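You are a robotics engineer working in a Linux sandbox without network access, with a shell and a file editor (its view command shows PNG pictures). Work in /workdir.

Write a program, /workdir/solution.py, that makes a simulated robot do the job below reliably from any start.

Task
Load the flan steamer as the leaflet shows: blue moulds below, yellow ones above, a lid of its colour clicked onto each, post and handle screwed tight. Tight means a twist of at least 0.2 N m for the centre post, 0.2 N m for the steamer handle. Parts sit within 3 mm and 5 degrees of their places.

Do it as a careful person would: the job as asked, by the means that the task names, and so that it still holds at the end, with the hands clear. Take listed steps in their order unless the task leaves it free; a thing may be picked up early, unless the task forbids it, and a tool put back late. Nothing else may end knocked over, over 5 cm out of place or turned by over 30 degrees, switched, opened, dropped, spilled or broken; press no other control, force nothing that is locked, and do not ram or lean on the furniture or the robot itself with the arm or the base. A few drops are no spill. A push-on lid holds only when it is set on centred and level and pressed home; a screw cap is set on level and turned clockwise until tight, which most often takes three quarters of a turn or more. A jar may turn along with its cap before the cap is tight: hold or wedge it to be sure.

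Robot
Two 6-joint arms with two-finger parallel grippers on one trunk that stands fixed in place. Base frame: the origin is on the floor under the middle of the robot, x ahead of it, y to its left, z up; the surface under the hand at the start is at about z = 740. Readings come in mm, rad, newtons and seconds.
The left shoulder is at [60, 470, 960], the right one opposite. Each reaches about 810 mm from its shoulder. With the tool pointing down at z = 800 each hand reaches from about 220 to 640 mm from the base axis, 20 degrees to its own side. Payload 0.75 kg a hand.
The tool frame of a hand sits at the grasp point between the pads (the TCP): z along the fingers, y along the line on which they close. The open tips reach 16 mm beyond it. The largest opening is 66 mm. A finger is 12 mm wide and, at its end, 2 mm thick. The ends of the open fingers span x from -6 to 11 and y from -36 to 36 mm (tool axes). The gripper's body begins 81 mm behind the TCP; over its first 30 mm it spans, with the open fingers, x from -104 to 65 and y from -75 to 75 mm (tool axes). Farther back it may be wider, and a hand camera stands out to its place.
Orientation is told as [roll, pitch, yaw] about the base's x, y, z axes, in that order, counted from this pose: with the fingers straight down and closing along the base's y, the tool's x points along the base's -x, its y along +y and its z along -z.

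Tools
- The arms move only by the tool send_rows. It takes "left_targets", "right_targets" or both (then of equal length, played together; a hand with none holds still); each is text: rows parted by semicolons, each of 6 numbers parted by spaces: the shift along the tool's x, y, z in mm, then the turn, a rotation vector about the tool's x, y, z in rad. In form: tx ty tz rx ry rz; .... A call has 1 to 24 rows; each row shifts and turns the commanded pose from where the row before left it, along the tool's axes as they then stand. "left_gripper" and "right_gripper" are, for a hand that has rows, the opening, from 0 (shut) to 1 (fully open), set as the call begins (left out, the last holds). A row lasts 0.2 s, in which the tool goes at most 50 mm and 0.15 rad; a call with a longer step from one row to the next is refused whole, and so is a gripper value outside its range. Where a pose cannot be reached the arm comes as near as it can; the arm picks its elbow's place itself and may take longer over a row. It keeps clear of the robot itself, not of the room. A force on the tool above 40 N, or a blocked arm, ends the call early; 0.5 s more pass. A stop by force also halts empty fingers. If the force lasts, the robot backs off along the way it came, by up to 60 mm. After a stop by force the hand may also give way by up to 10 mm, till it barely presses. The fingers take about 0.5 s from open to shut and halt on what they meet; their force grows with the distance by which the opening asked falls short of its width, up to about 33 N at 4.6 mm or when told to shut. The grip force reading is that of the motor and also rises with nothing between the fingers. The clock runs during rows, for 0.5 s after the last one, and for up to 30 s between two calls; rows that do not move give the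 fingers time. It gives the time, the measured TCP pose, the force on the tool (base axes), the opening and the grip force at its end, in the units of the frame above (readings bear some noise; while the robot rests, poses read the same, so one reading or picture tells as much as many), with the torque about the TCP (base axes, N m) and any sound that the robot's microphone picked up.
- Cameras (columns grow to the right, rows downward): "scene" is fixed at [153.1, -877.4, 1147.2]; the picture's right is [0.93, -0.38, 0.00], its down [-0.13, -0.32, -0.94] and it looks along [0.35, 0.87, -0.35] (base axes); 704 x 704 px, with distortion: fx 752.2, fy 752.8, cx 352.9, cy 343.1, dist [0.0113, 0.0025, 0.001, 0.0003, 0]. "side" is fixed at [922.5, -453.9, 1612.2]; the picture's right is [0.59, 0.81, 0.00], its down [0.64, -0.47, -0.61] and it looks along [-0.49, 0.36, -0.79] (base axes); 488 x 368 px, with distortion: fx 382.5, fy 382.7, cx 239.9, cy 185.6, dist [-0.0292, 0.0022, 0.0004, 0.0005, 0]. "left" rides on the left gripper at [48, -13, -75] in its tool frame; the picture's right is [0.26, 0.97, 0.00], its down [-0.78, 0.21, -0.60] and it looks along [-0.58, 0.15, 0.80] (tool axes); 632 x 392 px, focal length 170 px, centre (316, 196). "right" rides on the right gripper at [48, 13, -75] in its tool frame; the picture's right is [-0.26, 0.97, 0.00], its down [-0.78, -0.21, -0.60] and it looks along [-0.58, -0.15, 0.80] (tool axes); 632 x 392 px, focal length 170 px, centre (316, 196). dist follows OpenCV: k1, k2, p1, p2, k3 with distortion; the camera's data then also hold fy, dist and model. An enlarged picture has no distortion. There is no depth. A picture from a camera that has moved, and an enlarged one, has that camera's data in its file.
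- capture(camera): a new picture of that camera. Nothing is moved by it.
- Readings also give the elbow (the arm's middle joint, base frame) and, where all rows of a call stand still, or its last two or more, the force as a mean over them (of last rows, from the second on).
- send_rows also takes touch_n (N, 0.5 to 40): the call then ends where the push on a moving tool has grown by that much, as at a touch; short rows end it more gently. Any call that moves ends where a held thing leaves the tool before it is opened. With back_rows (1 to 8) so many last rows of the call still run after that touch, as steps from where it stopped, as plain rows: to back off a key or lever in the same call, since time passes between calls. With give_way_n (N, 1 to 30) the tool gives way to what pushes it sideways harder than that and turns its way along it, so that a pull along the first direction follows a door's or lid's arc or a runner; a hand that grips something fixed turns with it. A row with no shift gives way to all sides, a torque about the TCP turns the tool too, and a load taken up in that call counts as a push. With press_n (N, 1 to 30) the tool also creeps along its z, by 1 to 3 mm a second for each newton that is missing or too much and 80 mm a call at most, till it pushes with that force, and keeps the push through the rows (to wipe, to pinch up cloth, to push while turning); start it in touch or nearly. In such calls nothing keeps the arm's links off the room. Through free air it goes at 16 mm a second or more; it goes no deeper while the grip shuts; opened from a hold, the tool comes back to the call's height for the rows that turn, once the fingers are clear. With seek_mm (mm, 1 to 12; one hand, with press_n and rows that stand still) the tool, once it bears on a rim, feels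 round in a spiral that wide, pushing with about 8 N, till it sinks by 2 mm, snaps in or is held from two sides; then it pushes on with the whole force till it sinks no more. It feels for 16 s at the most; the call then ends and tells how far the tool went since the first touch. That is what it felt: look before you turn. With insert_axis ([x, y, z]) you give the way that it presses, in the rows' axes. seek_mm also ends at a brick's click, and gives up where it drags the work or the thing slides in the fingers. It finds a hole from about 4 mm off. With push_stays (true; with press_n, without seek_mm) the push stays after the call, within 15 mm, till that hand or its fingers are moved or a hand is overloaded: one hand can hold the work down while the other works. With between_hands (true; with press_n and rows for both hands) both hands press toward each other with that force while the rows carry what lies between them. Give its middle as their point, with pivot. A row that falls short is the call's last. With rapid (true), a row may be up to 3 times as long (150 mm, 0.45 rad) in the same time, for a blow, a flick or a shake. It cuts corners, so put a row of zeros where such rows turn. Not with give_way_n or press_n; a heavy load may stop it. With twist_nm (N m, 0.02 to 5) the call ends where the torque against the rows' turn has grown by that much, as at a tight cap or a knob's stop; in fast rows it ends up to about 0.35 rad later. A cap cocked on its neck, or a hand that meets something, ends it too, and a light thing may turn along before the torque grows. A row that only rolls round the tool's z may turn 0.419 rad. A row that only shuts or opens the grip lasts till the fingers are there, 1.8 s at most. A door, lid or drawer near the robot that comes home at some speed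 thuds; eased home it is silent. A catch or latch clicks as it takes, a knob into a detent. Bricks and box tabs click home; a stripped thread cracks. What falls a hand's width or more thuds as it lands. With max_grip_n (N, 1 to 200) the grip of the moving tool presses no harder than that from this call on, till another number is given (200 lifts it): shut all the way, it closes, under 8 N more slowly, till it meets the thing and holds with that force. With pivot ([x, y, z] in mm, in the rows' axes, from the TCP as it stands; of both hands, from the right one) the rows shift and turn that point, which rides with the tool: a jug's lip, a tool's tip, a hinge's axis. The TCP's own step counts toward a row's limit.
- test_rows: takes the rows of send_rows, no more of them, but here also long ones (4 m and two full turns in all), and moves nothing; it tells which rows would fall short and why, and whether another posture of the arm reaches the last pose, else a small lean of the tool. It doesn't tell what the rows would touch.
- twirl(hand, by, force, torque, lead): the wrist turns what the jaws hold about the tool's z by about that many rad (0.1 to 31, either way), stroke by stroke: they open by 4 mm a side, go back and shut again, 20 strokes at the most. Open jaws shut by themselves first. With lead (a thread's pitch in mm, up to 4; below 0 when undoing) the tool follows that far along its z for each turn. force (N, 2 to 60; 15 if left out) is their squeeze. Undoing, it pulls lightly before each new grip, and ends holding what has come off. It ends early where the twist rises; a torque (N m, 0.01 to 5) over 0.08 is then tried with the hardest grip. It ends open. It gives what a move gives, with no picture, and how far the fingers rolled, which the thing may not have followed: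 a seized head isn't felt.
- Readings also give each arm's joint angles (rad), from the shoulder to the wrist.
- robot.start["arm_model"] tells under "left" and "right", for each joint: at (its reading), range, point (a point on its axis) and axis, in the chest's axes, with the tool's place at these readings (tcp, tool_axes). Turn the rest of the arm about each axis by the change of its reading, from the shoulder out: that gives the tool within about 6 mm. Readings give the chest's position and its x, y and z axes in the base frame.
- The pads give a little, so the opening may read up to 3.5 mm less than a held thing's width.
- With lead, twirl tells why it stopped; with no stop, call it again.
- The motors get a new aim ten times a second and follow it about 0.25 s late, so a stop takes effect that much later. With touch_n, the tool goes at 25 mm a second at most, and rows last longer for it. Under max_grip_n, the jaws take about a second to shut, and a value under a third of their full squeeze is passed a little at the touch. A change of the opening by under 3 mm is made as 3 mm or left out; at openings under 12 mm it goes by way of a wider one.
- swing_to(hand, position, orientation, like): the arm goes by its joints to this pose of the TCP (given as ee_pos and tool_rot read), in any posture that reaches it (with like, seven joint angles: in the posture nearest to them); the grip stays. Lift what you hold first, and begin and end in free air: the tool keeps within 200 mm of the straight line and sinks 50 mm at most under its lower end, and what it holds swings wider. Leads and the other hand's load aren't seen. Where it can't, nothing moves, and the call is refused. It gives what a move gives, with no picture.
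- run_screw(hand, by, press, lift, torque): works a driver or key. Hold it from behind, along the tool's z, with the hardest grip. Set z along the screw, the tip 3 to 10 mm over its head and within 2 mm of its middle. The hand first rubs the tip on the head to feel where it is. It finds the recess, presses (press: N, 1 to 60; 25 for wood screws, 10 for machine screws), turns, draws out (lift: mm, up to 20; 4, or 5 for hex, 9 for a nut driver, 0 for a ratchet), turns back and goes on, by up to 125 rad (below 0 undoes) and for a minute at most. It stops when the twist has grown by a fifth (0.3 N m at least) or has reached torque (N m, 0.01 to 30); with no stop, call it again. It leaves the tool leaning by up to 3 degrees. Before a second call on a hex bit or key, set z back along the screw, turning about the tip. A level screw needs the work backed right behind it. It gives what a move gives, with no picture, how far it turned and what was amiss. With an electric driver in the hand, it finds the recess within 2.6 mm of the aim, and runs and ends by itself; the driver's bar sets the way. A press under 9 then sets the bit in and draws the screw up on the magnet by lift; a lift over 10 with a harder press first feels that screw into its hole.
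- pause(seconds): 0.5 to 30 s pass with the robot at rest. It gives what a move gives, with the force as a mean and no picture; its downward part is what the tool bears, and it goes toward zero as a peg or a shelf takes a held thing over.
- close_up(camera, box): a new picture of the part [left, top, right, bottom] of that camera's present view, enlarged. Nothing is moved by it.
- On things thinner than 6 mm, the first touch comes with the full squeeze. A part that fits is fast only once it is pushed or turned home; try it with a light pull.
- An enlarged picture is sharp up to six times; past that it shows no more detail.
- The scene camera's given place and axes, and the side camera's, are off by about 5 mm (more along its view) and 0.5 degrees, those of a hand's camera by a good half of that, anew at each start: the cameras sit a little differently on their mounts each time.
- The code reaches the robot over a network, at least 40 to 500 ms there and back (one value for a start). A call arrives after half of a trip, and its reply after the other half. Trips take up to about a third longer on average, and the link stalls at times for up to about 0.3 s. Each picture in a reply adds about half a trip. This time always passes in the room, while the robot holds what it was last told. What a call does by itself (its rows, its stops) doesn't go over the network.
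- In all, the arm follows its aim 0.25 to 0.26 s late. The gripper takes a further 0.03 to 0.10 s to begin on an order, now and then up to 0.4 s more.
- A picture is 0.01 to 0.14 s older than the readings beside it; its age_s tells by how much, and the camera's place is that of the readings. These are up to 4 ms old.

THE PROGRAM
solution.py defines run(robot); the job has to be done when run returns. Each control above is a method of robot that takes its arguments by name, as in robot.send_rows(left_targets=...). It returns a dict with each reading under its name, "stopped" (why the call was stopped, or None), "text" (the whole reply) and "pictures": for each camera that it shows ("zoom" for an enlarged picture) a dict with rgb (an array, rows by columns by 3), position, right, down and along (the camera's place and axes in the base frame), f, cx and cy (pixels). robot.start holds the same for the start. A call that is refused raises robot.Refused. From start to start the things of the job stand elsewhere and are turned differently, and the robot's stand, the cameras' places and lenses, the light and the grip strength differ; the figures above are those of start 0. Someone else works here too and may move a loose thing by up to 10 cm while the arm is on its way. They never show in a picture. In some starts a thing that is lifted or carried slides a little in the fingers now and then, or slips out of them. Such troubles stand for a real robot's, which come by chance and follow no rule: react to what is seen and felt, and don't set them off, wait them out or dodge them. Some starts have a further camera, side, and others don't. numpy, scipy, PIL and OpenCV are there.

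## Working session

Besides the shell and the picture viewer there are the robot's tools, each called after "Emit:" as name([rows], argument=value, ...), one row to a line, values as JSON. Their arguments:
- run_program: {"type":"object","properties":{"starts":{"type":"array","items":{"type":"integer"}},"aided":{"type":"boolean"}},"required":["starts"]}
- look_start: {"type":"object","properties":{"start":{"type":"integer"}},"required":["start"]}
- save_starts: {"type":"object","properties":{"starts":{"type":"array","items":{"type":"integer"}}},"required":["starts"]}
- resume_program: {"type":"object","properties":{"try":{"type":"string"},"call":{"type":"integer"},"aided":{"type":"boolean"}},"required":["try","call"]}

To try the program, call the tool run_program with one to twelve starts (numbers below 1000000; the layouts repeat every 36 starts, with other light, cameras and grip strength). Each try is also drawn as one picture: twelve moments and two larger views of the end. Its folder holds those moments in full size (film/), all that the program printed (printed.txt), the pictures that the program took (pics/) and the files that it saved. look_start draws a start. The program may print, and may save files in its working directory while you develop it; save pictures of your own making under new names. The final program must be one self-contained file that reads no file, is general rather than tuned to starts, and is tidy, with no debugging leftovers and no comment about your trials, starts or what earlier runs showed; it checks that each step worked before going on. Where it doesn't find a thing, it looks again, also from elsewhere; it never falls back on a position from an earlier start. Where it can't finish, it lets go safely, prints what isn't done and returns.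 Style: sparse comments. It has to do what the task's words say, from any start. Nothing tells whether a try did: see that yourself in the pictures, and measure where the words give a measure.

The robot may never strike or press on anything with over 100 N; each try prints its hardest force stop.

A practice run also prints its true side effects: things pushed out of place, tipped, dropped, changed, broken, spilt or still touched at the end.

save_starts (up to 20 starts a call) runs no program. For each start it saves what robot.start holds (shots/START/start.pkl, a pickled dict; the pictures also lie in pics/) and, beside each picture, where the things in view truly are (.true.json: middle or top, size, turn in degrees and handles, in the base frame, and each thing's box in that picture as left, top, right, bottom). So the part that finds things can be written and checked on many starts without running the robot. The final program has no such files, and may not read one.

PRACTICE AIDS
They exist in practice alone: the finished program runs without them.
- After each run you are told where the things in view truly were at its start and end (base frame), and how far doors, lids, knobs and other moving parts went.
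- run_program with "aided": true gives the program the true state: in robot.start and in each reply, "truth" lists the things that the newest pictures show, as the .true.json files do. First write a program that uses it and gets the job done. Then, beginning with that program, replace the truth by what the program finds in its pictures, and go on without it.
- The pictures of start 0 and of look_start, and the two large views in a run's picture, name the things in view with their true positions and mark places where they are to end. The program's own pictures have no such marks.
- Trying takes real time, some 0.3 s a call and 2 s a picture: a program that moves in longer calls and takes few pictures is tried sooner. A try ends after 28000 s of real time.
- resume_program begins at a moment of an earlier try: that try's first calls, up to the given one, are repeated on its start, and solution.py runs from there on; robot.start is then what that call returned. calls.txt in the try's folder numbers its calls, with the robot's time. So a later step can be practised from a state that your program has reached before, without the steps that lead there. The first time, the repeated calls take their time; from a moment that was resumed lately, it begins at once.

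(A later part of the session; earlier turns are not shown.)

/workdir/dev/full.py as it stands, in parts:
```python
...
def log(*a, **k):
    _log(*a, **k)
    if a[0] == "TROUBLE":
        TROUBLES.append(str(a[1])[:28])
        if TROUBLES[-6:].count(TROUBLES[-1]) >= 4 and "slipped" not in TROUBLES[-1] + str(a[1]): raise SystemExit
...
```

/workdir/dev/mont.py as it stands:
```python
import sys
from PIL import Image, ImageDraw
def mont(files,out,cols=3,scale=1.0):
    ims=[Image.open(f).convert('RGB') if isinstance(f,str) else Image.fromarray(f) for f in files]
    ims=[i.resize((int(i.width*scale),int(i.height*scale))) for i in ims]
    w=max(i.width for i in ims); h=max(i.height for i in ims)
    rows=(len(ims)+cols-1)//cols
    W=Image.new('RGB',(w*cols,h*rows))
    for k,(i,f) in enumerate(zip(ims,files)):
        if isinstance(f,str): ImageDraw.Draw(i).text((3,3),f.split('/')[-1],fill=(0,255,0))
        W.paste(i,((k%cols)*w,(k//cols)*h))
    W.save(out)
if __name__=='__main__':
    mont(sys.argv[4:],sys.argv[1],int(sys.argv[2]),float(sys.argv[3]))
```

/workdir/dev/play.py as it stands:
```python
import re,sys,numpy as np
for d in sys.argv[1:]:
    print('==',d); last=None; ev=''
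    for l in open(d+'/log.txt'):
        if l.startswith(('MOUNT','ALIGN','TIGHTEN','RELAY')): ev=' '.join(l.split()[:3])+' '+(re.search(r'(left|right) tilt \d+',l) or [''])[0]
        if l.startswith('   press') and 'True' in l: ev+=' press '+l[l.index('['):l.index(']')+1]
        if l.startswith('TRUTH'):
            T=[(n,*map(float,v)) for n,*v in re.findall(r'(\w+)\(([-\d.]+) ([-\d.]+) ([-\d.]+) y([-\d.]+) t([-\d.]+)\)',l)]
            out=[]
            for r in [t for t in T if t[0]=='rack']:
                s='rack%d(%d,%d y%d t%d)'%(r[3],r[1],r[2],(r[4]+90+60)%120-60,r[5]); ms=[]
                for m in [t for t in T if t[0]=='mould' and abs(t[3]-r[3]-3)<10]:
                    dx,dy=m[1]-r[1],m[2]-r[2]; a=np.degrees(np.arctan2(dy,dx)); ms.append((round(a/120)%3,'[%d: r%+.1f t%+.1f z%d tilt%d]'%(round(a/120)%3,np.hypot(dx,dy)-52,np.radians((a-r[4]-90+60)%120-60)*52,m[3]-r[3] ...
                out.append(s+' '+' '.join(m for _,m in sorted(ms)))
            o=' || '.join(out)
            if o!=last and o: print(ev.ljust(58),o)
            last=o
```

Emit:
run_program(starts=[1,2,4,6,9,11,14,17], aided=true)

```text
start 1: the program ran to its end; ended at 757 s after 648 calls; force stops 0; side effects: none; picture: runs/022_start1/film.png
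truly, at the start (base frame, mm): steamer pan middle [440.0, 180.0, 764.0], turned -90.0 degrees; flan rack middle [522.0, 440.0, 750.0], turned -97.0 degrees; flan mould middle [296.0, 280.0, 762.0], turned -69.0 degrees; flan mould middle [356.0, -102.0, 762.0], turned -91.0 degrees; flan mould middle [320.0, 514.0, 762.0], turned -166.0 degrees; flan rack middle [503.0, -54.0, 750.0], turned -1.0 degrees; flan mould middle [328.0, -7.0, 762.0], turned 21.0 degrees; flan mould middle [345.0, 390.0, 762.0], turned -114.0 degrees; flan mould middle [706.0, -203.0, 762.0], turned -104.0 degrees; flan lid middle [330.0, -225.0, 752.0], turned -30.0 degrees; flan lid middle [329.0, 611.0, 752.0], turned 173.0 degrees; flan lid middle [592.0, -264.0, 752.0], turned 166.0 degrees; centre post middle [606.0, 244.0, 803.0], turned -60.0 degrees; flan lid middle [535.0, 689.0, 752.0], turned -164.0 degrees; flan lid middle [438.0, -209.0, 752.0], turned -23.0 degrees; flan lid middle [711.0, 480.0, 752.0], turned 67.0 degrees
truly, at the end (base frame, mm): steamer pan middle [437.0, 181.0, 764.0], turned -90.0 degrees; flan rack middle [438.0, 181.0, 856.0], turned -94.0 degrees; flan mould middle [489.0, 182.0, 783.0], turned -65.0 degrees; flan mould middle [412.0, 225.0, 783.0], turned -68.0 degrees; flan mould middle [413.0, 134.0, 783.0], turned 145.0 degrees; flan rack middle [438.0, 181.0, 768.0], turned 32.0 degrees; flan mould middle [409.0, 140.0, 871.0], turned 36.0 degrees; flan mould middle [488.0, 179.0, 871.0], turned -147.0 degrees; flan mould middle [416.0, 227.0, 871.0], turned -79.0 degrees; flan lid middle [489.0, 182.0, 813.0], turned 14.0 degrees; flan lid middle [412.0, 225.0, 813.0], turned 104.0 degrees; flan lid middle [413.0, 134.0, 813.0], turned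 -167.0 degrees; centre post middle [437.0, 181.0, 827.0], turned -105.0 degrees; flan lid middle [409.0, 140.0, 900.0], turned 127.0 degrees; flan lid middle [488.0, 179.0, 900.0], turned 7.0 degrees; flan lid middle [416.0, 227.0, 900.0], turned 25.0 degrees
The steamer is loaded. t 756.8 calls 648

start 2: the program ran to its end; ended at 892 s after 638 calls; force stops 0; side effects: none; picture: runs/022_start2/film.png
truly, at the start (base frame, mm): steamer pan middle [440.0, 80.0, 764.0], turned -90.0 degrees; flan rack middle [533.0, 325.0, 750.0], turned -74.0 degrees; flan mould middle [312.0, 240.0, 762.0], turned -87.0 degrees; flan mould middle [347.0, -200.0, 762.0], turned -56.0 degrees; flan mould middle [332.0, 604.0, 762.0], turned 165.0 degrees; flan rack middle [540.0, -144.0, 750.0], turned -5.0 degrees; flan mould middle [324.0, -104.0, 762.0], turned -117.0 degrees; flan mould middle [362.0, 359.0, 762.0], turned -67.0 degrees; flan mould middle [399.0, -289.0, 762.0], turned 97.0 degrees; flan lid middle [302.0, -398.0, 752.0], turned 108.0 degrees; flan lid middle [448.0, 557.0, 752.0], turned 78.0 degrees; flan lid middle [747.0, -294.0, 752.0], turned -40.0 degrees; centre post middle [594.0, 104.0, 803.0], turned -81.0 degrees; flan lid middle [302.0, 482.0, 752.0], turned -95.0 degrees; flan lid middle [500.0, -344.0, 752.0], turned -121.0 degrees; flan lid middle [572.0, 547.0, 752.0], turned -150.0 degrees
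truly, at the end (base frame, mm): steamer pan middle [438.0, 81.0, 764.0], turned -90.0 degrees; flan rack middle [438.0, 80.0, 856.0], turned -95.0 degrees; flan mould middle [411.0, 125.0, 783.0], turned -86.0 degrees; flan mould middle [411.0, 36.0, 783.0], turned -43.0 degrees; flan mould middle [489.0, 82.0, 783.0], turned 97.0 degrees; flan rack middle [438.0, 81.0, 768.0], turned 31.0 degrees; flan mould middle [418.0, 128.0, 871.0], turned -111.0 degrees; flan mould middle [488.0, 77.0, 871.0], turned -95.0 degrees; flan mould middle [408.0, 38.0, 871.0], turned 118.0 degrees; flan lid middle [411.0, 125.0, 813.0], turned 176.0 degrees; flan lid middle [489.0, 82.0, 813.0], turned 25.0 degrees; flan lid middle [411.0, 36.0, 813.0], turned 2.0 degrees; centre post middle [438.0, 81.0, 827.0], turned -118.0 degrees; flan lid middle [488.0, 77.0, 901.0], turned -105.0 degrees; flan lid middle [408.0, 38.0, 900.0], turned -88.0 degrees; flan lid middle [418.0, 128.0, 900.0], turned 142.0 degrees
The steamer is loaded. t 891.7 calls 638

start 4: the program ran to its end; ended at 941 s after 661 calls; force stops 0; side effects: none; picture: runs/022_start4/film.png
truly, at the start (base frame, mm): steamer pan middle [440.0, 180.0, 764.0], turned -90.0 degrees; flan rack middle [489.0, 399.0, 750.0], turned -89.0 degrees; flan mould middle [300.0, 264.0, 762.0], turned -105.0 degrees; flan mould middle [321.0, -48.0, 762.0], turned -91.0 degrees; flan mould middle [326.0, 495.0, 762.0], turned -95.0 degrees; flan rack middle [478.0, -68.0, 750.0], turned 90.0 degrees; flan mould middle [299.0, 120.0, 762.0], turned -73.0 degrees; flan mould middle [296.0, 392.0, 762.0], turned -99.0 degrees; flan mould middle [344.0, -156.0, 762.0], turned -13.0 degrees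; flan lid middle [351.0, -256.0, 752.0], turned -66.0 degrees; flan lid middle [593.0, 605.0, 752.0], turned 94.0 degrees; flan lid middle [686.0, -187.0, 752.0], turned 86.0 degrees; centre post middle [605.0, 208.0, 803.0], turned -96.0 degrees; flan lid middle [399.0, 660.0, 752.0], turned 148.0 degrees; flan lid middle [499.0, -237.0, 752.0], turned 16.0 degrees; flan lid middle [770.0, 425.0, 752.0], turned 87.0 degrees
truly, at the end (base frame, mm): steamer pan middle [438.0, 181.0, 764.0], turned -90.0 degrees; flan rack middle [438.0, 179.0, 856.0], turned -95.0 degrees; flan mould middle [488.0, 182.0, 783.0], turned -92.0 degrees; flan mould middle [413.0, 133.0, 783.0], turned -67.0 degrees; flan mould middle [412.0, 223.0, 783.0], turned -153.0 degrees; flan rack middle [439.0, 181.0, 768.0], turned 32.0 degrees; flan mould middle [408.0, 139.0, 871.0], turned -92.0 degrees; flan mould middle [415.0, 227.0, 871.0], turned -123.0 degrees; flan mould middle [489.0, 176.0, 871.0], turned 11.0 degrees; flan lid middle [488.0, 182.0, 813.0], turned -35.0 degrees; flan lid middle [412.0, 223.0, 813.0], turned 23.0 degrees; flan lid middle [413.0, 133.0, 813.0], turned 126.0 degrees; centre post middle [438.0, 181.0, 827.0], turned -132.0 degrees; flan lid middle [415.0, 227.0, 900.0], turned 76.0 degrees; flan lid middle [489.0, 176.0, 900.0], turned 47.0 degrees; flan lid middle [408.0, 139.0, 900.0], turned 44.0 degrees
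While setting a yellow lid in its place: the yellow lid is not where it was.
While setting a yellow lid in its place: the yellow lid is not where it was.
While setting a yellow lid in its place: the yellow lid is not where it was.
The steamer is loaded. t 940.2 calls 661

start 6: the program ran to its end; ended at 794 s after 670 calls; force stops 0; side effects: none; picture: runs/022_start6/film.png
truly, at the start (base frame, mm): steamer pan middle [440.0, 80.0, 764.0], turned -90.0 degrees; flan rack middle [495.0, 319.0, 750.0], turned -65.0 degrees; flan mould middle [297.0, 142.0, 762.0], turned -99.0 degrees; flan mould middle [423.0, -96.0, 762.0], turned 3.0 degrees; flan mould middle [572.0, 498.0, 762.0], turned 72.0 degrees; flan rack middle [578.0, -163.0, 750.0], turned 165.0 degrees; flan mould middle [328.0, -124.0, 762.0], turned -87.0 degrees; flan mould middle [321.0, 353.0, 762.0], turned -66.0 degrees; flan mould middle [405.0, -277.0, 762.0], turned -169.0 degrees; flan lid middle [304.0, -332.0, 752.0], turned 25.0 degrees; flan lid middle [445.0, 548.0, 752.0], turned 109.0 degrees; flan lid middle [688.0, -328.0, 752.0], turned 159.0 degrees; centre post middle [583.0, 97.0, 803.0], turned -92.0 degrees; flan lid middle [348.0, 542.0, 752.0], turned -177.0 degrees; flan lid middle [507.0, -388.0, 752.0], turned -133.0 degrees; flan lid middle [667.0, 473.0, 752.0], turned -111.0 degrees
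truly, at the end (base frame, mm): steamer pan middle [437.0, 82.0, 764.0], turned -91.0 degrees; flan rack middle [436.0, 81.0, 856.0], turned -86.0 degrees; flan mould middle [412.0, 126.0, 783.0], turned -98.0 degrees; flan mould middle [412.0, 37.0, 783.0], turned 11.0 degrees; flan mould middle [488.0, 82.0, 783.0], turned 30.0 degrees; flan rack middle [436.0, 82.0, 768.0], turned 151.0 degrees; flan mould middle [409.0, 125.0, 871.0], turned -64.0 degrees; flan mould middle [487.0, 86.0, 871.0], turned -84.0 degrees; flan mould middle [412.0, 35.0, 871.0], turned -157.0 degrees; flan lid middle [488.0, 82.0, 813.0], turned 88.0 degrees; flan lid middle [412.0, 126.0, 813.0], turned 44.0 degrees; flan lid middle [412.0, 37.0, 813.0], turned -159.0 degrees; centre post middle [437.0, 82.0, 827.0], turned -125.0 degrees; flan lid middle [487.0, 86.0, 901.0], turned 100.0 degrees; flan lid middle [412.0, 35.0, 901.0], turned -86.0 degrees; flan lid middle [409.0, 125.0, 901.0], turned -149.0 degrees
While setting a rack in its place: the rack can't be set down as it is held.
While bringing the handle within reach: the handle slipped out of the fingers.
While setting a handle in its place: the handle is not where it was.
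While setting a handle in its place: the handle is not where it was.
While setting a handle in its place: the handle is not where it was.
While setting a handle in its place: the handle is not where it was.
stopped

start 9: the program ran to its end; ended at 527 s after 349 calls; force stops 0; side effects: none; picture: runs/022_start9/film.png
truly, at the start (base frame, mm): steamer pan middle [490.0, 30.0, 764.0], turned -90.0 degrees; flan rack middle [556.0, 279.0, 750.0], turned 112.0 degrees; flan mould middle [347.0, 83.0, 762.0], turned -100.0 degrees; flan mould middle [704.0, -326.0, 762.0], turned -157.0 degrees; flan mould middle [357.0, 395.0, 762.0], turned -179.0 degrees; flan rack middle [544.0, -230.0, 750.0], turned -88.0 degrees; flan mould middle [335.0, -54.0, 762.0], turned -92.0 degrees; flan mould middle [355.0, 200.0, 762.0], turned -73.0 degrees; flan mould middle [387.0, -228.0, 762.0], turned -100.0 degrees; flan lid middle [394.0, -414.0, 752.0], turned -144.0 degrees; flan lid middle [515.0, 494.0, 752.0], turned 106.0 degrees; flan lid middle [685.0, -459.0, 752.0], turned 28.0 degrees; centre post middle [666.0, 100.0, 803.0], turned -95.0 degrees; flan lid middle [413.0, 519.0, 752.0], turned 134.0 degrees; flan lid middle [541.0, -450.0, 752.0], turned 25.0 degrees; flan lid middle [614.0, 463.0, 752.0], turned 161.0 degrees
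truly, at the end (base frame, mm): steamer pan middle [490.0, 30.0, 764.0], turned -90.0 degrees; flan rack middle [556.0, 279.0, 750.0], turned 112.0 degrees; flan mould middle [466.0, 75.0, 783.0], turned -106.0 degrees; flan mould middle [464.0, -16.0, 783.0], turned -122.0 degrees; flan mould middle [542.0, 31.0, 783.0], turned -168.0 degrees; flan rack middle [491.0, 29.0, 768.0], turned -90.0 degrees; flan mould middle [335.0, -54.0, 762.0], turned -92.0 degrees; flan mould middle [355.0, 200.0, 762.0], turned -73.0 degrees; flan mould middle [387.0, -228.0, 762.0], turned -100.0 degrees; flan lid middle [542.0, 31.0, 813.0], turned -84.0 degrees; flan lid middle [466.0, 75.0, 813.0], turned 44.0 degrees; flan lid middle [464.0, -16.0, 813.0], turned 80.0 degrees; centre post middle [666.0, 100.0, 803.0], turned -95.0 degrees; flan lid middle [413.0, 519.0, 752.0], turned 134.0 degrees; flan lid middle [541.0, -450.0, 752.0], turned 25.0 degrees; flan lid middle [614.0, 463.0, 752.0], turned 161.0 degrees
While setting a post in its place: the post is not where it was.
While setting a post in its place: the post is not where it was.
While setting a post in its place: the post is not where it was.
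While setting a post in its place: the post is not where it was.
stopped

start 11: the program ran to its end; ended at 427 s after 242 calls; force stops 0; side effects: none; picture: runs/022_start11/film.png
truly, at the start (base frame, mm): steamer pan middle [440.0, 80.0, 764.0], turned -90.0 degrees; flan rack middle [552.0, 390.0, 750.0], turned -3.0 degrees; flan mould middle [429.0, 242.0, 762.0], turned -72.0 degrees; flan mould middle [338.0, -190.0, 762.0], turned -6.0 degrees; flan mould middle [594.0, 164.0, 762.0], turned 18.0 degrees; flan rack middle [513.0, -186.0, 750.0], turned -3.0 degrees; flan mould middle [334.0, -86.0, 762.0], turned -59.0 degrees; flan mould middle [322.0, 279.0, 762.0], turned -98.0 degrees; flan mould middle [317.0, -419.0, 762.0], turned 70.0 degrees; flan lid middle [463.0, -390.0, 752.0], turned -127.0 degrees; flan lid middle [428.0, 580.0, 752.0], turned -40.0 degrees; flan lid middle [590.0, -346.0, 752.0], turned -17.0 degrees; centre post middle [602.0, 78.0, 803.0], turned -92.0 degrees; flan lid middle [371.0, 464.0, 752.0], turned -170.0 degrees; flan lid middle [338.0, -313.0, 752.0], turned -78.0 degrees; flan lid middle [644.0, 539.0, 752.0], turned 145.0 degrees
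truly, at the end (base frame, mm): steamer pan middle [440.0, 80.0, 764.0], turned -90.0 degrees; flan rack middle [552.0, 390.0, 750.0], turned -3.0 degrees; flan mould middle [429.0, 242.0, 762.0], turned -72.0 degrees; flan mould middle [414.0, 37.0, 783.0], turned 5.0 degrees; flan mould middle [492.0, 80.0, 783.0], turned 8.0 degrees; flan rack middle [440.0, 81.0, 768.0], turned 29.0 degrees; flan mould middle [334.0, -86.0, 762.0], turned -59.0 degrees; flan mould middle [322.0, 279.0, 762.0], turned -98.0 degrees; flan mould middle [317.0, -419.0, 762.0], turned 70.0 degrees; flan lid middle [463.0, -390.0, 752.0], turned -127.0 degrees; flan lid middle [428.0, 580.0, 752.0], turned -40.0 degrees; flan lid middle [590.0, -346.0, 752.0], turned -17.0 degrees; centre post middle [602.0, 78.0, 803.0], turned -92.0 degrees; flan lid middle [371.0, 464.0, 752.0], turned -170.0 degrees; flan lid middle [338.0, -313.0, 752.0], turned -78.0 degrees; flan lid middle [644.0, 539.0, 752.0], turned 145.0 degrees
While setting a blue mould in its place: the blue mould is not where it was.
While setting a blue mould in its place: the blue mould can't be taken where it lies.
While setting a blue mould in its place: the blue mould is not where it was.
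While setting a blue mould in its place: the blue mould can't be taken where it lies.
While setting a blue mould in its place: the blue mould can't be taken where it lies.
While setting a blue mould in its place: the blue mould can't be taken where it lies.
stopped

start 14: the program ran to its end; ended at 909 s after 703 calls; force stops 0; side effects: none; picture: runs/022_start14/film.png
truly, at the start (base frame, mm): steamer pan middle [440.0, 80.0, 764.0], turned -90.0 degrees; flan rack middle [521.0, 318.0, 750.0], turned -176.0 degrees; flan mould middle [289.0, 237.0, 762.0], turned -93.0 degrees; flan mould middle [343.0, -200.0, 762.0], turned 78.0 degrees; flan mould middle [294.0, 436.0, 762.0], turned -83.0 degrees; flan rack middle [505.0, -160.0, 750.0], turned -11.0 degrees; flan mould middle [308.0, -66.0, 762.0], turned -90.0 degrees; flan mould middle [329.0, 343.0, 762.0], turned -88.0 degrees; flan mould middle [462.0, -423.0, 762.0], turned 12.0 degrees; flan lid middle [351.0, -331.0, 752.0], turned 156.0 degrees; flan lid middle [493.0, 580.0, 752.0], turned -92.0 degrees; flan lid middle [567.0, -399.0, 752.0], turned 167.0 degrees; centre post middle [606.0, 166.0, 803.0], turned -88.0 degrees; flan lid middle [357.0, 526.0, 752.0], turned 7.0 degrees; flan lid middle [473.0, -325.0, 752.0], turned -99.0 degrees; flan lid middle [455.0, 468.0, 752.0], turned 157.0 degrees
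truly, at the end (base frame, mm): steamer pan middle [438.0, 80.0, 764.0], turned -90.0 degrees; flan rack middle [437.0, 81.0, 856.0], turned 148.0 degrees; flan mould middle [417.0, 126.0, 783.0], turned -102.0 degrees; flan mould middle [410.0, 37.0, 783.0], turned 91.0 degrees; flan mould middle [489.0, 77.0, 783.0], turned -119.0 degrees; flan rack middle [440.0, 81.0, 768.0], turned 26.0 degrees; flan mould middle [414.0, 127.0, 871.0], turned -80.0 degrees; flan mould middle [488.0, 79.0, 871.0], turned -110.0 degrees; flan mould middle [410.0, 36.0, 871.0], turned 67.0 degrees; flan lid middle [417.0, 126.0, 813.0], turned -178.0 degrees; flan lid middle [489.0, 77.0, 813.0], turned -153.0 degrees; flan lid middle [410.0, 37.0, 813.0], turned -151.0 degrees; centre post middle [438.0, 80.0, 827.0], turned -131.0 degrees; flan lid middle [414.0, 127.0, 901.0], turned -51.0 degrees; flan lid middle [410.0, 36.0, 901.0], turned -44.0 degrees; flan lid middle [488.0, 79.0, 901.0], turned 109.0 degrees
While setting a rack in its place: the rack can't be set down as it is held.
While setting a rack in its place: the rack doesn't sit in its place.
While setting a yellow mould in its place: the steamer is not where it was.
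While setting a handle in its place: the handle is not where it was.
While setting a handle in its place: the handle is not where it was.
While setting a handle in its place: the handle is not where it was.
While setting a handle in its place: the handle is not where it was.
stopped

start 17: the program ran to its end; ended at 374 s after 367 calls; force stops 0; side effects: flan coffee lid1 is still touched; picture: runs/022_start17/film.png
truly, at the start (base frame, mm): steamer pan middle [440.0, 80.0, 764.0], turned -90.0 degrees; flan rack middle [512.0, 317.0, 750.0], turned -17.0 degrees; flan mould middle [292.0, 163.0, 762.0], turned -88.0 degrees; flan mould middle [390.0, -172.0, 762.0], turned -112.0 degrees; flan mould middle [359.0, 403.0, 762.0], turned -73.0 degrees; flan rack middle [551.0, -159.0, 750.0], turned -3.0 degrees; flan mould middle [385.0, -86.0, 762.0], turned -166.0 degrees; flan mould middle [303.0, 304.0, 762.0], turned -94.0 degrees; flan mould middle [384.0, -277.0, 762.0], turned -119.0 degrees; flan lid middle [329.0, -388.0, 752.0], turned -75.0 degrees; flan lid middle [426.0, 513.0, 752.0], turned -102.0 degrees; flan lid middle [645.0, -320.0, 752.0], turned 156.0 degrees; centre post middle [584.0, 135.0, 803.0], turned -90.0 degrees; flan lid middle [313.0, 521.0, 752.0], turned 61.0 degrees; flan lid middle [485.0, -340.0, 752.0], turned -40.0 degrees; flan lid middle [563.0, 472.0, 752.0], turned -86.0 degrees
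truly, at the end (base frame, mm): steamer pan middle [440.0, 80.0, 764.0], turned -90.0 degrees; flan rack middle [512.0, 317.0, 750.0], turned -17.0 degrees; flan mould middle [490.0, 82.0, 783.0], turned -73.0 degrees; flan mould middle [415.0, 35.0, 783.0], turned -93.0 degrees; flan mould middle [413.0, 123.0, 783.0], turned -102.0 degrees; flan rack middle [441.0, 81.0, 768.0], turned 32.0 degrees; flan mould middle [385.0, -86.0, 762.0], turned -166.0 degrees; flan mould middle [303.0, 304.0, 762.0], turned -94.0 degrees; flan mould middle [449.0, -264.0, 762.0], turned -119.0 degrees; flan lid middle [490.0, 82.0, 813.0], turned -9.0 degrees; flan lid middle [412.0, 122.0, 833.0], turned -149.0 degrees; flan lid middle [415.0, 35.0, 813.0], turned -158.0 degrees; centre post middle [584.0, 135.0, 803.0], turned -90.0 degrees; flan lid middle [313.0, 521.0, 752.0], turned 61.0 degrees; flan lid middle [485.0, -340.0, 752.0], turned -40.0 degrees; flan lid middle [563.0, 472.0, 752.0], turned -86.0 degrees
While setting a blue mould in its place: a yellow mould has been moved.
While setting a blue lid in its place: the steamer is not where it was.
While setting a blue lid in its place: the steamer is not where it was.
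While setting a blue lid in its place: the steamer is not where it was.
While setting a blue lid in its place: the steamer is not where it was.
stopped
```

```bash
cd /workdir/dev; python play.py ../runs/022_start1 ../runs/022_start2 ../runs/022_start14 | cut -c1-150; cat > lg.sh <<'E'
#!/bin/bash
grep -v "TEXT\|^   slid\|  move\|TRUTH\|   settle " /workdir/runs/$1/log.txt | sed 's/ {.swing_to.*//' | cut -c1-${2:-170}
E
chmod +x lg.sh; ./lg.sh 022_start1 | sed -n '/MOUNT handle/,$p'
```

```text
== ../runs/022_start1
MOUNT rack [501. left tilt 25                              rack758(441,180 y-35 t0) 
ALIGN 34.85 0                                              rack758(441,180 y0 t0) 
MOUNT blue mould left tilt 15                              rack758(441,180 y0 t0) [1: r-0.4 t+1.4 z3 tilt0]
MOUNT blue mould left tilt 10                              rack758(441,180 y0 t0) [0: r-1.0 t+0.0 z3 tilt0] [1: r-0.4 t+1.4 z3 tilt0]
MOUNT blue mould left tilt 5                               rack758(441,180 y1 t0) [0: r-1.0 t+0.1 z3 tilt0] [1: r+0.2 t+1.3 z3 tilt0] [2: r+0.8 t-0.4 
MOUNT blue lid right tilt 35 press [-4.9 -9.2 -4.1]        rack758(441,180 y1 t0) [0: r-1.0 t+0.1 z3 tilt0] [1: r+0.2 t+1.3 z3 tilt0] [2: r-0.0 t-0.9 
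RELAY blue lid                                             rack758(441,181 y2 t0) [0: r-2.0 t-0.8 z3 tilt0] [1: r-0.7 t+1.0 z3 tilt0] [2: r+1.2 t-0.0 
MOUNT blue lid left tilt 30 press [-3.1  3.9 -2.3]         rack758(441,181 y2 t0) [0: r-2.0 t-1.8 z3 tilt0] [1: r-0.7 t+1.0 z3 tilt0] [2: r+1.2 t-0.0 
MOUNT blue lid left tilt 5 press [-2.4  3.2 -4.3]          rack757(441,181 y2 t1) [0: r-2.0 t-0.8 z4 tilt1] [1: r-0.1 t+1.8 z3 tilt1] [2: r+0.8 t+0.9 
ALIGN -2.18 0                                              rack758(441,180 y2 t0) [0: r-1.0 t-0.8 z3 tilt0] [1: r-1.8 t-0.8 z3 tilt0] [2: r+1.2 t-0.0 
MOUNT post [603.1 left tilt 15                             rack758(441,181 y2 t0) [0: r-2.0 t-1.8 z3 tilt0] [1: r-1.2 t+0.1 z3 tilt0] [2: r+1.2 t-0.0 
MOUNT rack [517.6 left tilt 15                             rack846(437,181 y-40 t0)  || rack758(438,181 y2 t0) [0: r-1.0 t-0.8 z3 tilt0] [1: r-0.9 t-1
ALIGN 39.88 0                                              rack846(437,180 y0 t0)  || rack758(438,181 y2 t0) [0: r-1.0 t-0.8 z3 tilt0] [1: r-0.9 t-1.3
MOUNT yellow mould left tilt 30                            rack839(437,180 y0 t4) [1: r+2.7 t+0.7 z5 tilt4] || rack758(438,181 y2 t0) [0: r-1.0 t-0.8 
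MOUNT yellow mould left tilt 15                            rack842(437,180 y2 t3) [1: r+1.5 t+0.7 z4 tilt3] [2: r-0.9 t-2.3 z4 tilt3] || rack758(438,1
MOUNT yellow mould left tilt 10                            rack846(437,180 y2 t0) [0: r-0.9 t+1.2 z3 tilt0] [1: r+1.0 t-0.1 z3 tilt0] [2: r-1.4 t-1.5 
MOUNT yellow lid left tilt 30 press [-1.1  6.1 -3.3]       rack845(438,180 y2 t0) [0: r-2.0 t+0.3 z4 tilt0] [1: r+1.5 t+0.7 z4 tilt0] [2: r-0.9 t-2.3 
MOUNT yellow lid left tilt 20 press [-7.3  4.2 -5.2]       rack845(436,180 y4 t0) [0: r-0.8 t+1.5 z4 tilt0] [1: r+0.7 t-0.6 z4 tilt0] [2: r-1.5 t-1.0 
MOUNT yellow lid left tilt 15 press [-6.8 -0.2 -6.8]       rack846(438,180 y8 t0) [0: r-2.4 t+1.2 z3 tilt0] [1: r+1.3 t+1.5 z3 tilt0] [2: r-1.8 t-1.4 
ALIGN -4.58 0                                              rack846(438,181 y0 t0) [0: r-2.0 t+1.0 z3 tilt0] [1: r-0.5 t-0.9 z3 tilt0] [2: r-1.8 t-1.1 
ALIGN -0.02 1                                              rack846(438,181 y0 t0) [0: r-2.0 t+1.0 z3 tilt0] [1: r-1.0 t-1.7 z3 tilt0] [2: r-1.8 t-1.1 
== ../runs/022_start2
MOUNT rack [ right tilt 25                                 rack758(441,80 y-15 t0) 
ALIGN 14.69 0                                              rack758(441,80 y0 t0) 
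MOUNT blue mould right tilt 15                             rack758(441,80 y0 t0) [2: r+2.2 t+0.1 z3 tilt0]
MOUNT blue mould left tilt 10                              rack758(441,80 y0 t0) [1: r+0.5 t+0.9 z3 tilt0] [2: r+2.2 t+0.1 z3 tilt0]
MOUNT blue mould left tilt 10                              rack758(441,80 y0 t0) [0: r-1.0 t+0.0 z3 tilt0] [1: r+0.5 t+0.9 z3 tilt0] [2: r+2.2 t+0.1 z
RELAY blue lid                                             rack758(441,81 y1 t0) [0: r-1.0 t+0.1 z3 tilt0] [1: r-0.4 t+0.5 z3 tilt0] [2: r+2.2 t-0.8 z
MOUNT blue lid left tilt 15 press [-5.3  6.5 -7.4]         rack757(441,81 y1 t1) [0: r-2.0 t+0.1 z4 tilt1] [1: r-0.4 t+0.5 z3 tilt1] [2: r+2.2 t-0.8 z
MOUNT blue lid left tilt 15 press [ 1.5  6.5 -5.4]         rack758(441,80 y0 t0) [0: r-1.0 t-1.0 z3 tilt0] [1: r-0.5 t-0.9 z3 tilt0] [2: r+1.0 t-1.7 z
ALIGN 0.24 0                                               rack758(440,80 y1 t0) [0: r+0.0 t+1.1 z3 tilt0] [1: r-0.4 t+0.5 z3 tilt0] [2: r+0.5 t-1.8 z
MOUNT post [596.1 left tilt 20                             rack758(440,81 y1 t0) [0: r-1.0 t+0.1 z3 tilt0] [1: r-0.4 t+0.5 z3 tilt0] [2: r+1.3 t-1.3 z
RELAY handle [608.5                                        rack758(438,81 y1 t0) [0: r-1.0 t+0.1 z3 tilt0] [1: r-0.4 t+0.5 z3 tilt0] [2: r+0.5 t-1.8 z
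MOUNT rack [532.3 left tilt 15                             rack846(438,80 y-9 t0)  || rack758(438,81 y1 t0) [0: r-1.0 t+0.1 z3 tilt0] [1: r-0.4 t+0.5 
ALIGN 10.34 0                                              rack846(437,79 y1 t0)  || rack758(438,81 y1 t0) [0: r-1.0 t+0.1 z3 tilt0] [1: r-0.4 t+0.5 z
MOUNT yellow mould right tilt 15                           rack845(437,79 y1 t0) [2: r-0.5 t-0.0 z3 tilt0] || rack758(438,81 y1 t0) [0: r-1.0 t+0.1 z3
MOUNT yellow mould left tilt 15                            rack845(437,80 y1 t1) [1: r+0.8 t-1.4 z4 tilt1] [2: r+0.4 t+0.4 z3 tilt1] || rack758(438,81
MOUNT yellow mould left tilt 10                            rack846(437,80 y1 t0) [0: r-1.0 t+1.1 z3 tilt0] [1: r+0.8 t-1.4 z3 tilt0] [2: r-0.5 t-0.0 z
MOUNT yellow lid right tilt 15 press [-4.8 -5.5 -5.6]      rack846(437,79 y1 t0) [0: r-0.9 t+2.1 z3 tilt0] [1: r+1.7 t-1.9 z3 tilt0] [2: r-1.0 t+0.8 z
MOUNT yellow lid left tilt 15 press [-4.6  4.9 -7. ]       rack846(438,81 y0 t0) [0: r-1.0 t+1.0 z3 tilt0] [1: r+1.7 t-1.0 z3 tilt0] [2: r-0.0 t-0.0 z
MOUNT yellow lid left tilt 20 press [ 0.5  7.8 -4.3]       rack844(438,80 y2 t1) [0: r-0.8 t+2.3 z3 tilt1] [1: r+0.7 t+1.3 z5 tilt1] [2: r-0.1 t+0.4 z
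ALIGN -7.52 0                                              rack846(438,80 y1 t0) [0: r-2.0 t+1.2 z3 tilt0] [1: r+0.4 t-2.2 z3 tilt1] [2: r-1.4 t-0.5 z
ALIGN 0.44 1                                               rack846(438,80 y1 t0) [0: r-2.0 t+1.2 z3 tilt0] [1: r+0.4 t-2.2 z3 tilt0] [2: r-1.4 t-0.5 z
== ../runs/022_start14
MOUNT rack [ right tilt 30                                 rack758(441,81 y5 t0) 
ALIGN -7.45 0                                              rack758(441,80 y-3 t0) 
MOUNT blue mould right tilt 15                             rack758(440,80 y0 t0) [2: r+1.9 t-1.2 z3 tilt0]
MOUNT blue mould left tilt 10                              rack758(440,80 y0 t0) [1: r+0.5 t+0.9 z3 tilt0] [2: r+1.9 t-1.2 z3 tilt0]
MOUNT blue mould left tilt 5                               rack758(440,80 y0 t0) [0: r-2.0 t+0.0 z3 tilt0] [1: r+0.5 t+0.9 z3 tilt0] [2: r+1.3 t-0.4 z
MOUNT blue lid right tilt 15 press [-1.4 -2.6 -3.7]        rack757(440,80 y0 t0) [0: r-2.0 t+0.0 z4 tilt0] [1: r+0.5 t+0.9 z4 tilt0] [2: r+1.3 t-0.4 z
RELAY blue lid                                             rack758(441,81 y-1 t0) [0: r-2.0 t-0.1 z3 tilt0] [1: r-0.0 t+0.9 z3 tilt0] [2: r+2.4 t-1.1 
MOUNT blue lid left tilt 25 press [-7.7  7.6 -8. ]         rack758(441,81 y-1 t0) [0: r-2.0 t-0.1 z3 tilt0] [1: r-1.4 t+0.5 z3 tilt0] [2: r+2.4 t-1.1 
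MOUNT blue lid left tilt 15 press [-0.2  8.2 -4.1]         rack757(441,80 y-1 t0) [0: r-1.0 t-0.1 z3 tilt2] [1: r+0.5 t+1.8 z4 tilt0] [2: r+1.0 t-0.8 
ALIGN -5.06 0                                              rack758(441,80 y-3 t0) [0: r-1.9 t-0.4 z3 tilt0] [1: r-1.9 t-0.9 z3 tilt1] [2: r+0.7 t-0.4 
ALIGN 0.31 1                                               rack758(441,80 y-3 t0) [0: r-1.9 t-0.4 z3 tilt0] [1: r-1.5 t+0.1 z3 tilt0] [2: r+0.7 t-0.4 
RELAY handle [604.1                                        rack758(440,81 y-4 t0) [0: r-2.8 t-0.6 z3 tilt0] [1: r-1.5 t+1.0 z3 tilt0] [2: r+1.3 t-0.3 
MOUNT rack [532.4 left tilt 15                             rack846(437,80 y6 t0)  || rack758(440,81 y-4 t0) [0: r-2.8 t-0.6 z3 tilt0] [1: r-1.5 t+1.0 
ALIGN -9.06 0                                              rack846(437,80 y-3 t0)  || rack758(440,81 y-4 t0) [0: r-2.8 t-0.6 z3 tilt0] [1: r-1.5 t+1.0
MOUNT yellow mould right tilt 20                           rack846(438,81 y-1 t0)  || rack758(440,81 y-4 t0) [0: r-2.8 t-0.6 z3 tilt0] [1: r-1.5 t+1.0
MOUNT yellow mould right tilt 20                           rack841(438,81 y-1 t4) [2: r-0.9 t+0.4 z3 tilt4] || rack758(440,81 y-4 t0) [0: r-2.8 t-0.6 
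MOUNT yellow mould left tilt 15                            rack840(437,81 y-2 t4) [1: r+0.8 t+1.3 z6 tilt4] [2: r-1.8 t+0.8 z6 tilt4] || rack758(440,8
MOUNT yellow mould left tilt 10                            rack846(438,81 y-2 t0) [0: r+1.0 t-0.1 z3 tilt0] [1: r+0.4 t+0.5 z3 tilt0] [2: r-1.8 t+0.8 
MOUNT yellow lid right tilt 25 press [-3.  -5.5 -3.7]      rack845(438,81 y-2 t0) [0: r+1.0 t-0.1 z4 tilt0] [1: r-0.5 t+1.0 z4 tilt0] [2: r-0.9 t+1.3 
MOUNT yellow lid left tilt 15 press [ 1.1  4.  -3.3]       rack843(437,81 y-2 t2) [0: r+1.0 t-0.1 z4 tilt1] [1: r-1.0 t+0.1 z6 tilt2] [2: r+1.3 t+1.4 
MOUNT yellow lid left tilt 10 press [-5.4  2.7 -9.6]       rack845(437,81 y0 t1) [0: r-1.0 t+0.0 z4 tilt1] [1: r+0.5 t+0.9 z3 tilt1] [2: r+0.8 t+0.5 z
ALIGN -7.54 0                                              rack846(437,81 y-1 t0) [0: r-1.0 t-1.1 z3 tilt0] [1: r-1.0 t-3.1 z3 tilt1] [2: r+0.5 t+0.0 
ALIGN -0.43 1                                              rack846(437,81 y-2 t0) [0: r-1.0 t-0.2 z3 tilt0] [1: r-0.6 t-1.3 z3 tilt0] [2: r+0.5 t+0.9 
MOUNT handle [644.5 187.2 752.8] left tilt 20.0 [ 0.  0. 24.]
  v289 sight handle | [645.5 188.1 752.4] lean 0.1 yaw 10.3 sh 0.61 n 73
  v290 found blue lid 0.12 | [759.4 211.9 740.6] lean 3.7 yaw 0.1 sh 0.26 n 131
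  v291 sight handle | [644.6 188.  753.4] lean 0.1 yaw 10.3 sh 0.52 n 144
gripped handle 34.4 28.3
  v292 held handle | [643.4 188.8 777.7] lean 1.3 yaw 10.4 sh 0.55 n 141
  v293 held handle | [436.2 190.3 896.9] lean 0.5 yaw -0.2 sh 0.68 n 91
  v294 family rack 1 | [438.  190.8 847.4] lean 0.1 yaw -0.1 sh 0.86 n 400
  v295 settled | [437.9 190.9 847.4] lean 0.1 yaw -0.2 sh 0.85 n 403
   off [-1.7 -0.6 25.4  0.3 -0.4]
  v296 held handle | [435.7 189.6 882. ] lean 0.3 yaw -0.5 sh 0.63 n 85
  v297 family rack 1 | [437.4 191.1 846.7] lean 0.2 yaw -0.3 sh 0.84 n 390
   off [-1.8 -1.4 11.4 -0.   0.3]
  v298 held handle | [438.6 187.3 884.6] lean 0.4 yaw -0.4 sh 0.66 n 90
  v299 family rack 1 | [437.4 191.1 847.1] lean 0.1 yaw -0.3 sh 0.84 n 407
   off [ 1.2 -3.8 13.5 -0.4 -0.1]
  v300 held handle | [438.2 190.  883. ] lean 0.3 yaw -0.2 sh 0.70 n 84
  v301 family rack 1 | [437.5 191.5 847.2] lean 0.2 yaw -0.4 sh 0.81 n 404
   off [ 0.6 -1.5 11.8 -0.2  0.2]
  v302 held handle | [438.8 190.7 883. ] lean 0.3 yaw -0.2 sh 0.66 n 89
  v303 family rack 1 | [437.7 191.6 847.2] lean 0.1 yaw -0.6 sh 0.81 n 403
   off [ 1.1 -0.8 11.8 -0.2  0.2]
   down 0 0.11 [1.1, -1.6, 1.0]
  v304 held handle | [437.7 191.1 871.3] lean 0.4 yaw -0.2 sh 0.67 n 91
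  v305 family rack 1 | [437.8 191.4 846.6] lean 0.1 yaw -0.6 sh 0.80 n 379
   off [-0.2 -0.2  0.7 -0.3  0.3]
  v306 family rack 1 | [437.6 192.1 846.6] lean 0.2 yaw -0.8 sh 0.75 n 493
  v307 settled | [437.8 192.  846.6] lean 0.3 yaw -0.8 sh 0.73 n 490
  v308 check handle | [437.4 191.2 869.3] lean 0.5 yaw -0.2 sh 0.63 n 95
   placed [-0.3 -0.7 -1.3  0.3  0.4 -0. ]
MARK setting a handle in its place call 617 t 701.2
TIGHTEN left 0.0 2.75
  v309 family rack 3 | [437.  191.8 846.8] lean 0.2 yaw -0.8 sh 0.76 n 597
  v310 settled | [437.  191.8 846.7] lean 0.2 yaw -0.8 sh 0.74 n 596
  v311 family rack 3 | [437.7 191.7 847.1] lean 0.1 yaw -0.7 sh 0.71 n 563
  v312 settled | [437.7 191.6 847.1] lean 0.1 yaw -0.6 sh 0.73 n 566
gripped handle 34.4 27.9
   stroke 5.5 -2.74 [-0.18, -0.1, 0.11] [-1.8 -1.  65. ] None
gripped handle 34.6 27.3
   stroke 11.0 -2.74 [0.18, -0.07, 0.09] [-1.8 -1.1 63.8] None
gripped handle 34.6 28.2
   stroke 16.5 -2.74 [0.05, -0.03, 0.11] [-1.1 -1.2 62.9] None
gripped handle 34.6 28.4
   stroke 22.0 -0.11 [-0.19, 0.32, -0.46] [-0.9 -1.6 62.3] stopped in row 9 (left hand): the torque grew by the amount asked; the commanded pose is now the measured one
gripped handle 34.7 27.9
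   twists [0.48, 0.51]
MARK tightening the handle call 646 t 754.0
```

View /workdir/runs/022_start1/film.png

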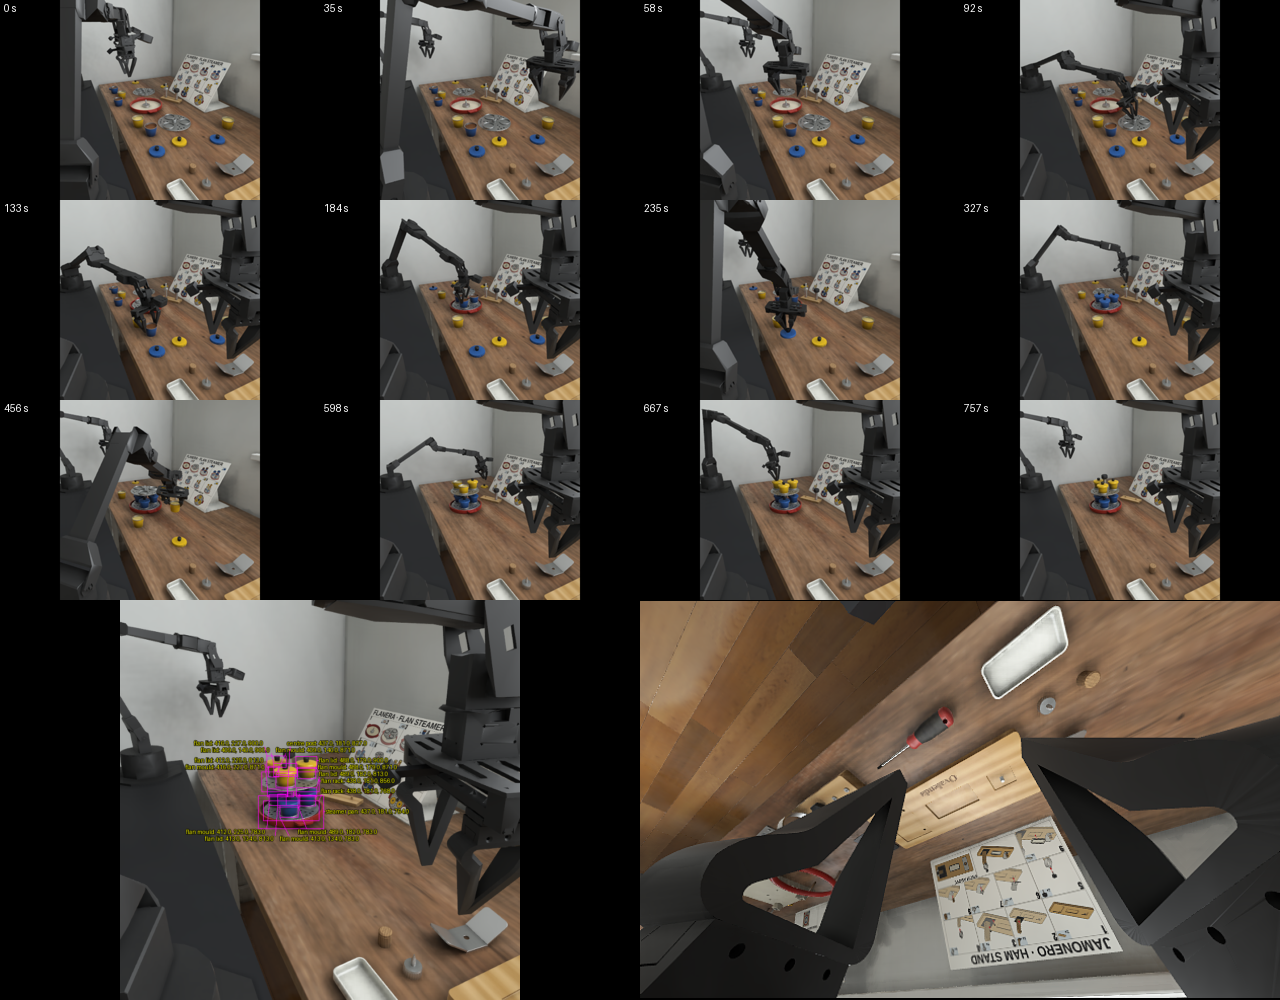

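```bash
cd /workdir/dev && ./lg.sh 022_start9 | sed -n '/MOUNT post/,$p' | head -40; echo; ./lg.sh 022_start14 | sed -n '/RELAY handle/,/MOUNT rack/p' | head -20;  ./lg.sh 022_start14 | sed -n '/MOUNT handle/,$p' | head -24
```

```text
MOUNT post [655.7  89.2 754. ] left tilt 40.0 [ 0.  0. 24.]
  v156 sight post | [656.5  87.1 752.8] lean 0.1 yaw 0.0 sh 0.36 n 137
TROUBLE the post is not where it was
  v157 found post 0.21 | [739.1 124.2 828.3] lean 147.6 yaw 1.2 sh 0.30 n 64
  v158 found post 0.18 | [721.1  78.9 745.6] lean 61.6 yaw 0.6 sh 0.18 n 155
  v159 found post 0.41 | [664.   81.2 744.6] lean 0.3 yaw 0.0 sh 0.41 n 128
  v160 found post 0.30 | [663.9  74.2 787.9] lean 113.8 yaw -4.6 sh 0.33 n 64
  v161 found post 0.31 | [725.  100.3 754.9] lean 80.6 yaw 3.6 sh 0.38 n 126
  v162 found post 0.51 | [654.4  88.2 753.4] lean 0.2 yaw 4.7 sh 0.55 n 140
MARK setting a post in its place call 329 t 481.9
MOUNT post [654.4  88.2 753.4] left tilt 40.0 [ 0.  0. 24.]
  v163 sight post | [656.5  88.3 753.1] lean 0.0 yaw 4.7 sh 0.36 n 135
TROUBLE the post is not where it was
  v164 found post 0.34 | [729.3 133.7 745.4] lean 42.3 yaw 0.0 sh 0.38 n 132
  v165 found post 0.46 | [659.3  84.9 750.8] lean 0.2 yaw -3.4 sh 0.46 n 134
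MARK setting a post in its place call 338 t 502.5
MOUNT post [659.3  84.9 750.8] left tilt 40.0 [ 0.  0. 24.]
  v166 sight post | [658.9  86.5 751.4] lean 0.0 yaw -3.4 sh 0.38 n 124
TROUBLE the post is not where it was
  v167 found post 0.37 | [732.8 152.5 740.3] lean 65.8 yaw 15.7 sh 0.39 n 135
  v168 found post 0.45 | [663.3  81.4 746.6] lean 0.3 yaw -0.0 sh 0.45 n 125
MARK setting a post in its place call 347 t 517.7
MOUNT post [663.3  81.4 746.6] left tilt 40.0 [ 0.  0. 24.]
  v169 sight post | [660.3  85.2 750. ] lean 0.1 yaw -0.1 sh 0.39 n 141
TROUBLE the post is not where it was

RELAY handle [604.1  73.4 752.2] left [372.  251.6 740. ]
  v189 sight handle | [609.2  86.5 751.7] lean 0.1 yaw 6.3 sh 0.52 n 79
  v190 found blue mould 0.07 | [731.7 164.8 739.2] lean 1.1 yaw 0.1 sh 0.28 n 226
  v191 sight handle | [608.6  86.1 753.1] lean 0.0 yaw 6.2 sh 0.52 n 139
gripped handle 34.7 33.2
  v192 held handle | [606.7  87.7 778.2] lean 0.4 yaw 6.1 sh 0.63 n 149
  v193 held handle | [376.2 250.4 798. ] lean 0.1 yaw 35.2 sh 0.57 n 145
   touch 7 7.11 [0.3, -0.2, 1.8]
   touch 1 0.77 [-1.0, 0.8, 5.1]
   touch -4 1.03 [-2.7, 3.3, 15.2]
MARK bringing the handle within reach call 426 t 547.7
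MOUNT rack [532.4 311.8 741.9] left tilt 15.0 [ 0.  0. 68.]
RELAY handle [417.9 268.6 754.9] left [420.  275.4 740. ]
  v332 sight handle | [413.6 277.6 749.6] lean 42.4 yaw -2.5 sh 0.54 n 48
  v333 sight handle | [420.5 282.6 751.3] lean 46.0 yaw -2.8 sh 0.25 n 106
TROUBLE the handle is not where it was
  v334 found handle 0.55 | [377.2 253.2 736.9] lean 4.0 yaw 22.8 sh 0.64 n 60
MARK setting a handle in its place call 698 t 901.7
MOUNT handle [377.2 253.2 736.9] left tilt 15.0 [ 0.  0. 24.]
  v335 sight handle | [380.8 253.1 735.9] lean 3.9 yaw 22.9 sh 0.64 n 67
MOUNT handle [377.8 250.  741.1] left tilt 15.0 [ 0.  0. 24.]
  v326 sight handle | [376.5 250.4 738.1] lean 0.4 yaw 35.4 sh 0.57 n 63
  v327 sight handle | [376.5 251.3 739.1] lean 0.4 yaw 35.3 sh 0.42 n 170
TROUBLE the handle is not where it was
  v328 found handle 0.45 | [376.9 249.  736. ] lean 0.1 yaw 0.9 sh 0.66 n 48
MARK setting a handle in its place call 676 t 854.1
MOUNT handle [376.9 249.  736. ] left tilt 15.0 [ 0.  0. 24.]
  v329 sight handle | [376.  251.3 737.3] lean 0.4 yaw 1.4 sh 0.62 n 65
  v330 sight handle | [376.1 250.7 739.3] lean 0.4 yaw 1.3 sh 0.44 n 171
TROUBLE the handle is not where it was
  v331 found handle 0.48 | [417.9 268.6 754.9] lean 45.8 yaw -5.6 sh 0.50 n 67
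MARK setting a handle in its place call 687 t 865.7
RELAY handle [417.9 268.6 754.9] left [420.  275.4 740. ]
  v332 sight handle | [413.6 277.6 749.6] lean 42.4 yaw -2.5 sh 0.54 n 48
  v333 sight handle | [420.5 282.6 751.3] lean 46.0 yaw -2.8 sh 0.25 n 106
TROUBLE the handle is not where it was
  v334 found handle 0.55 | [377.2 253.2 736.9] lean 4.0 yaw 22.8 sh 0.64 n 60
MARK setting a handle in its place call 698 t 901.7
MOUNT handle [377.2 253.2 736.9] left tilt 15.0 [ 0.  0. 24.]
  v335 sight handle | [380.8 253.1 735.9] lean 3.9 yaw 22.9 sh 0.64 n 67
  v336 sight handle | [381.1 251.5 738.1] lean 4.1 yaw 22.7 sh 0.35 n 166
TROUBLE the handle is not where it was
```

```bash
cd /workdir/dev && R=../runs/022_start9; Q=../runs/022_start14; python mont.py m.png 2 1.0 $R/v156.jpg $R/v162.jpg $Q/v326.jpg $Q/v327.jpg $Q/v191.jpg $Q/v192.jpg
```

```text
(no output)
```

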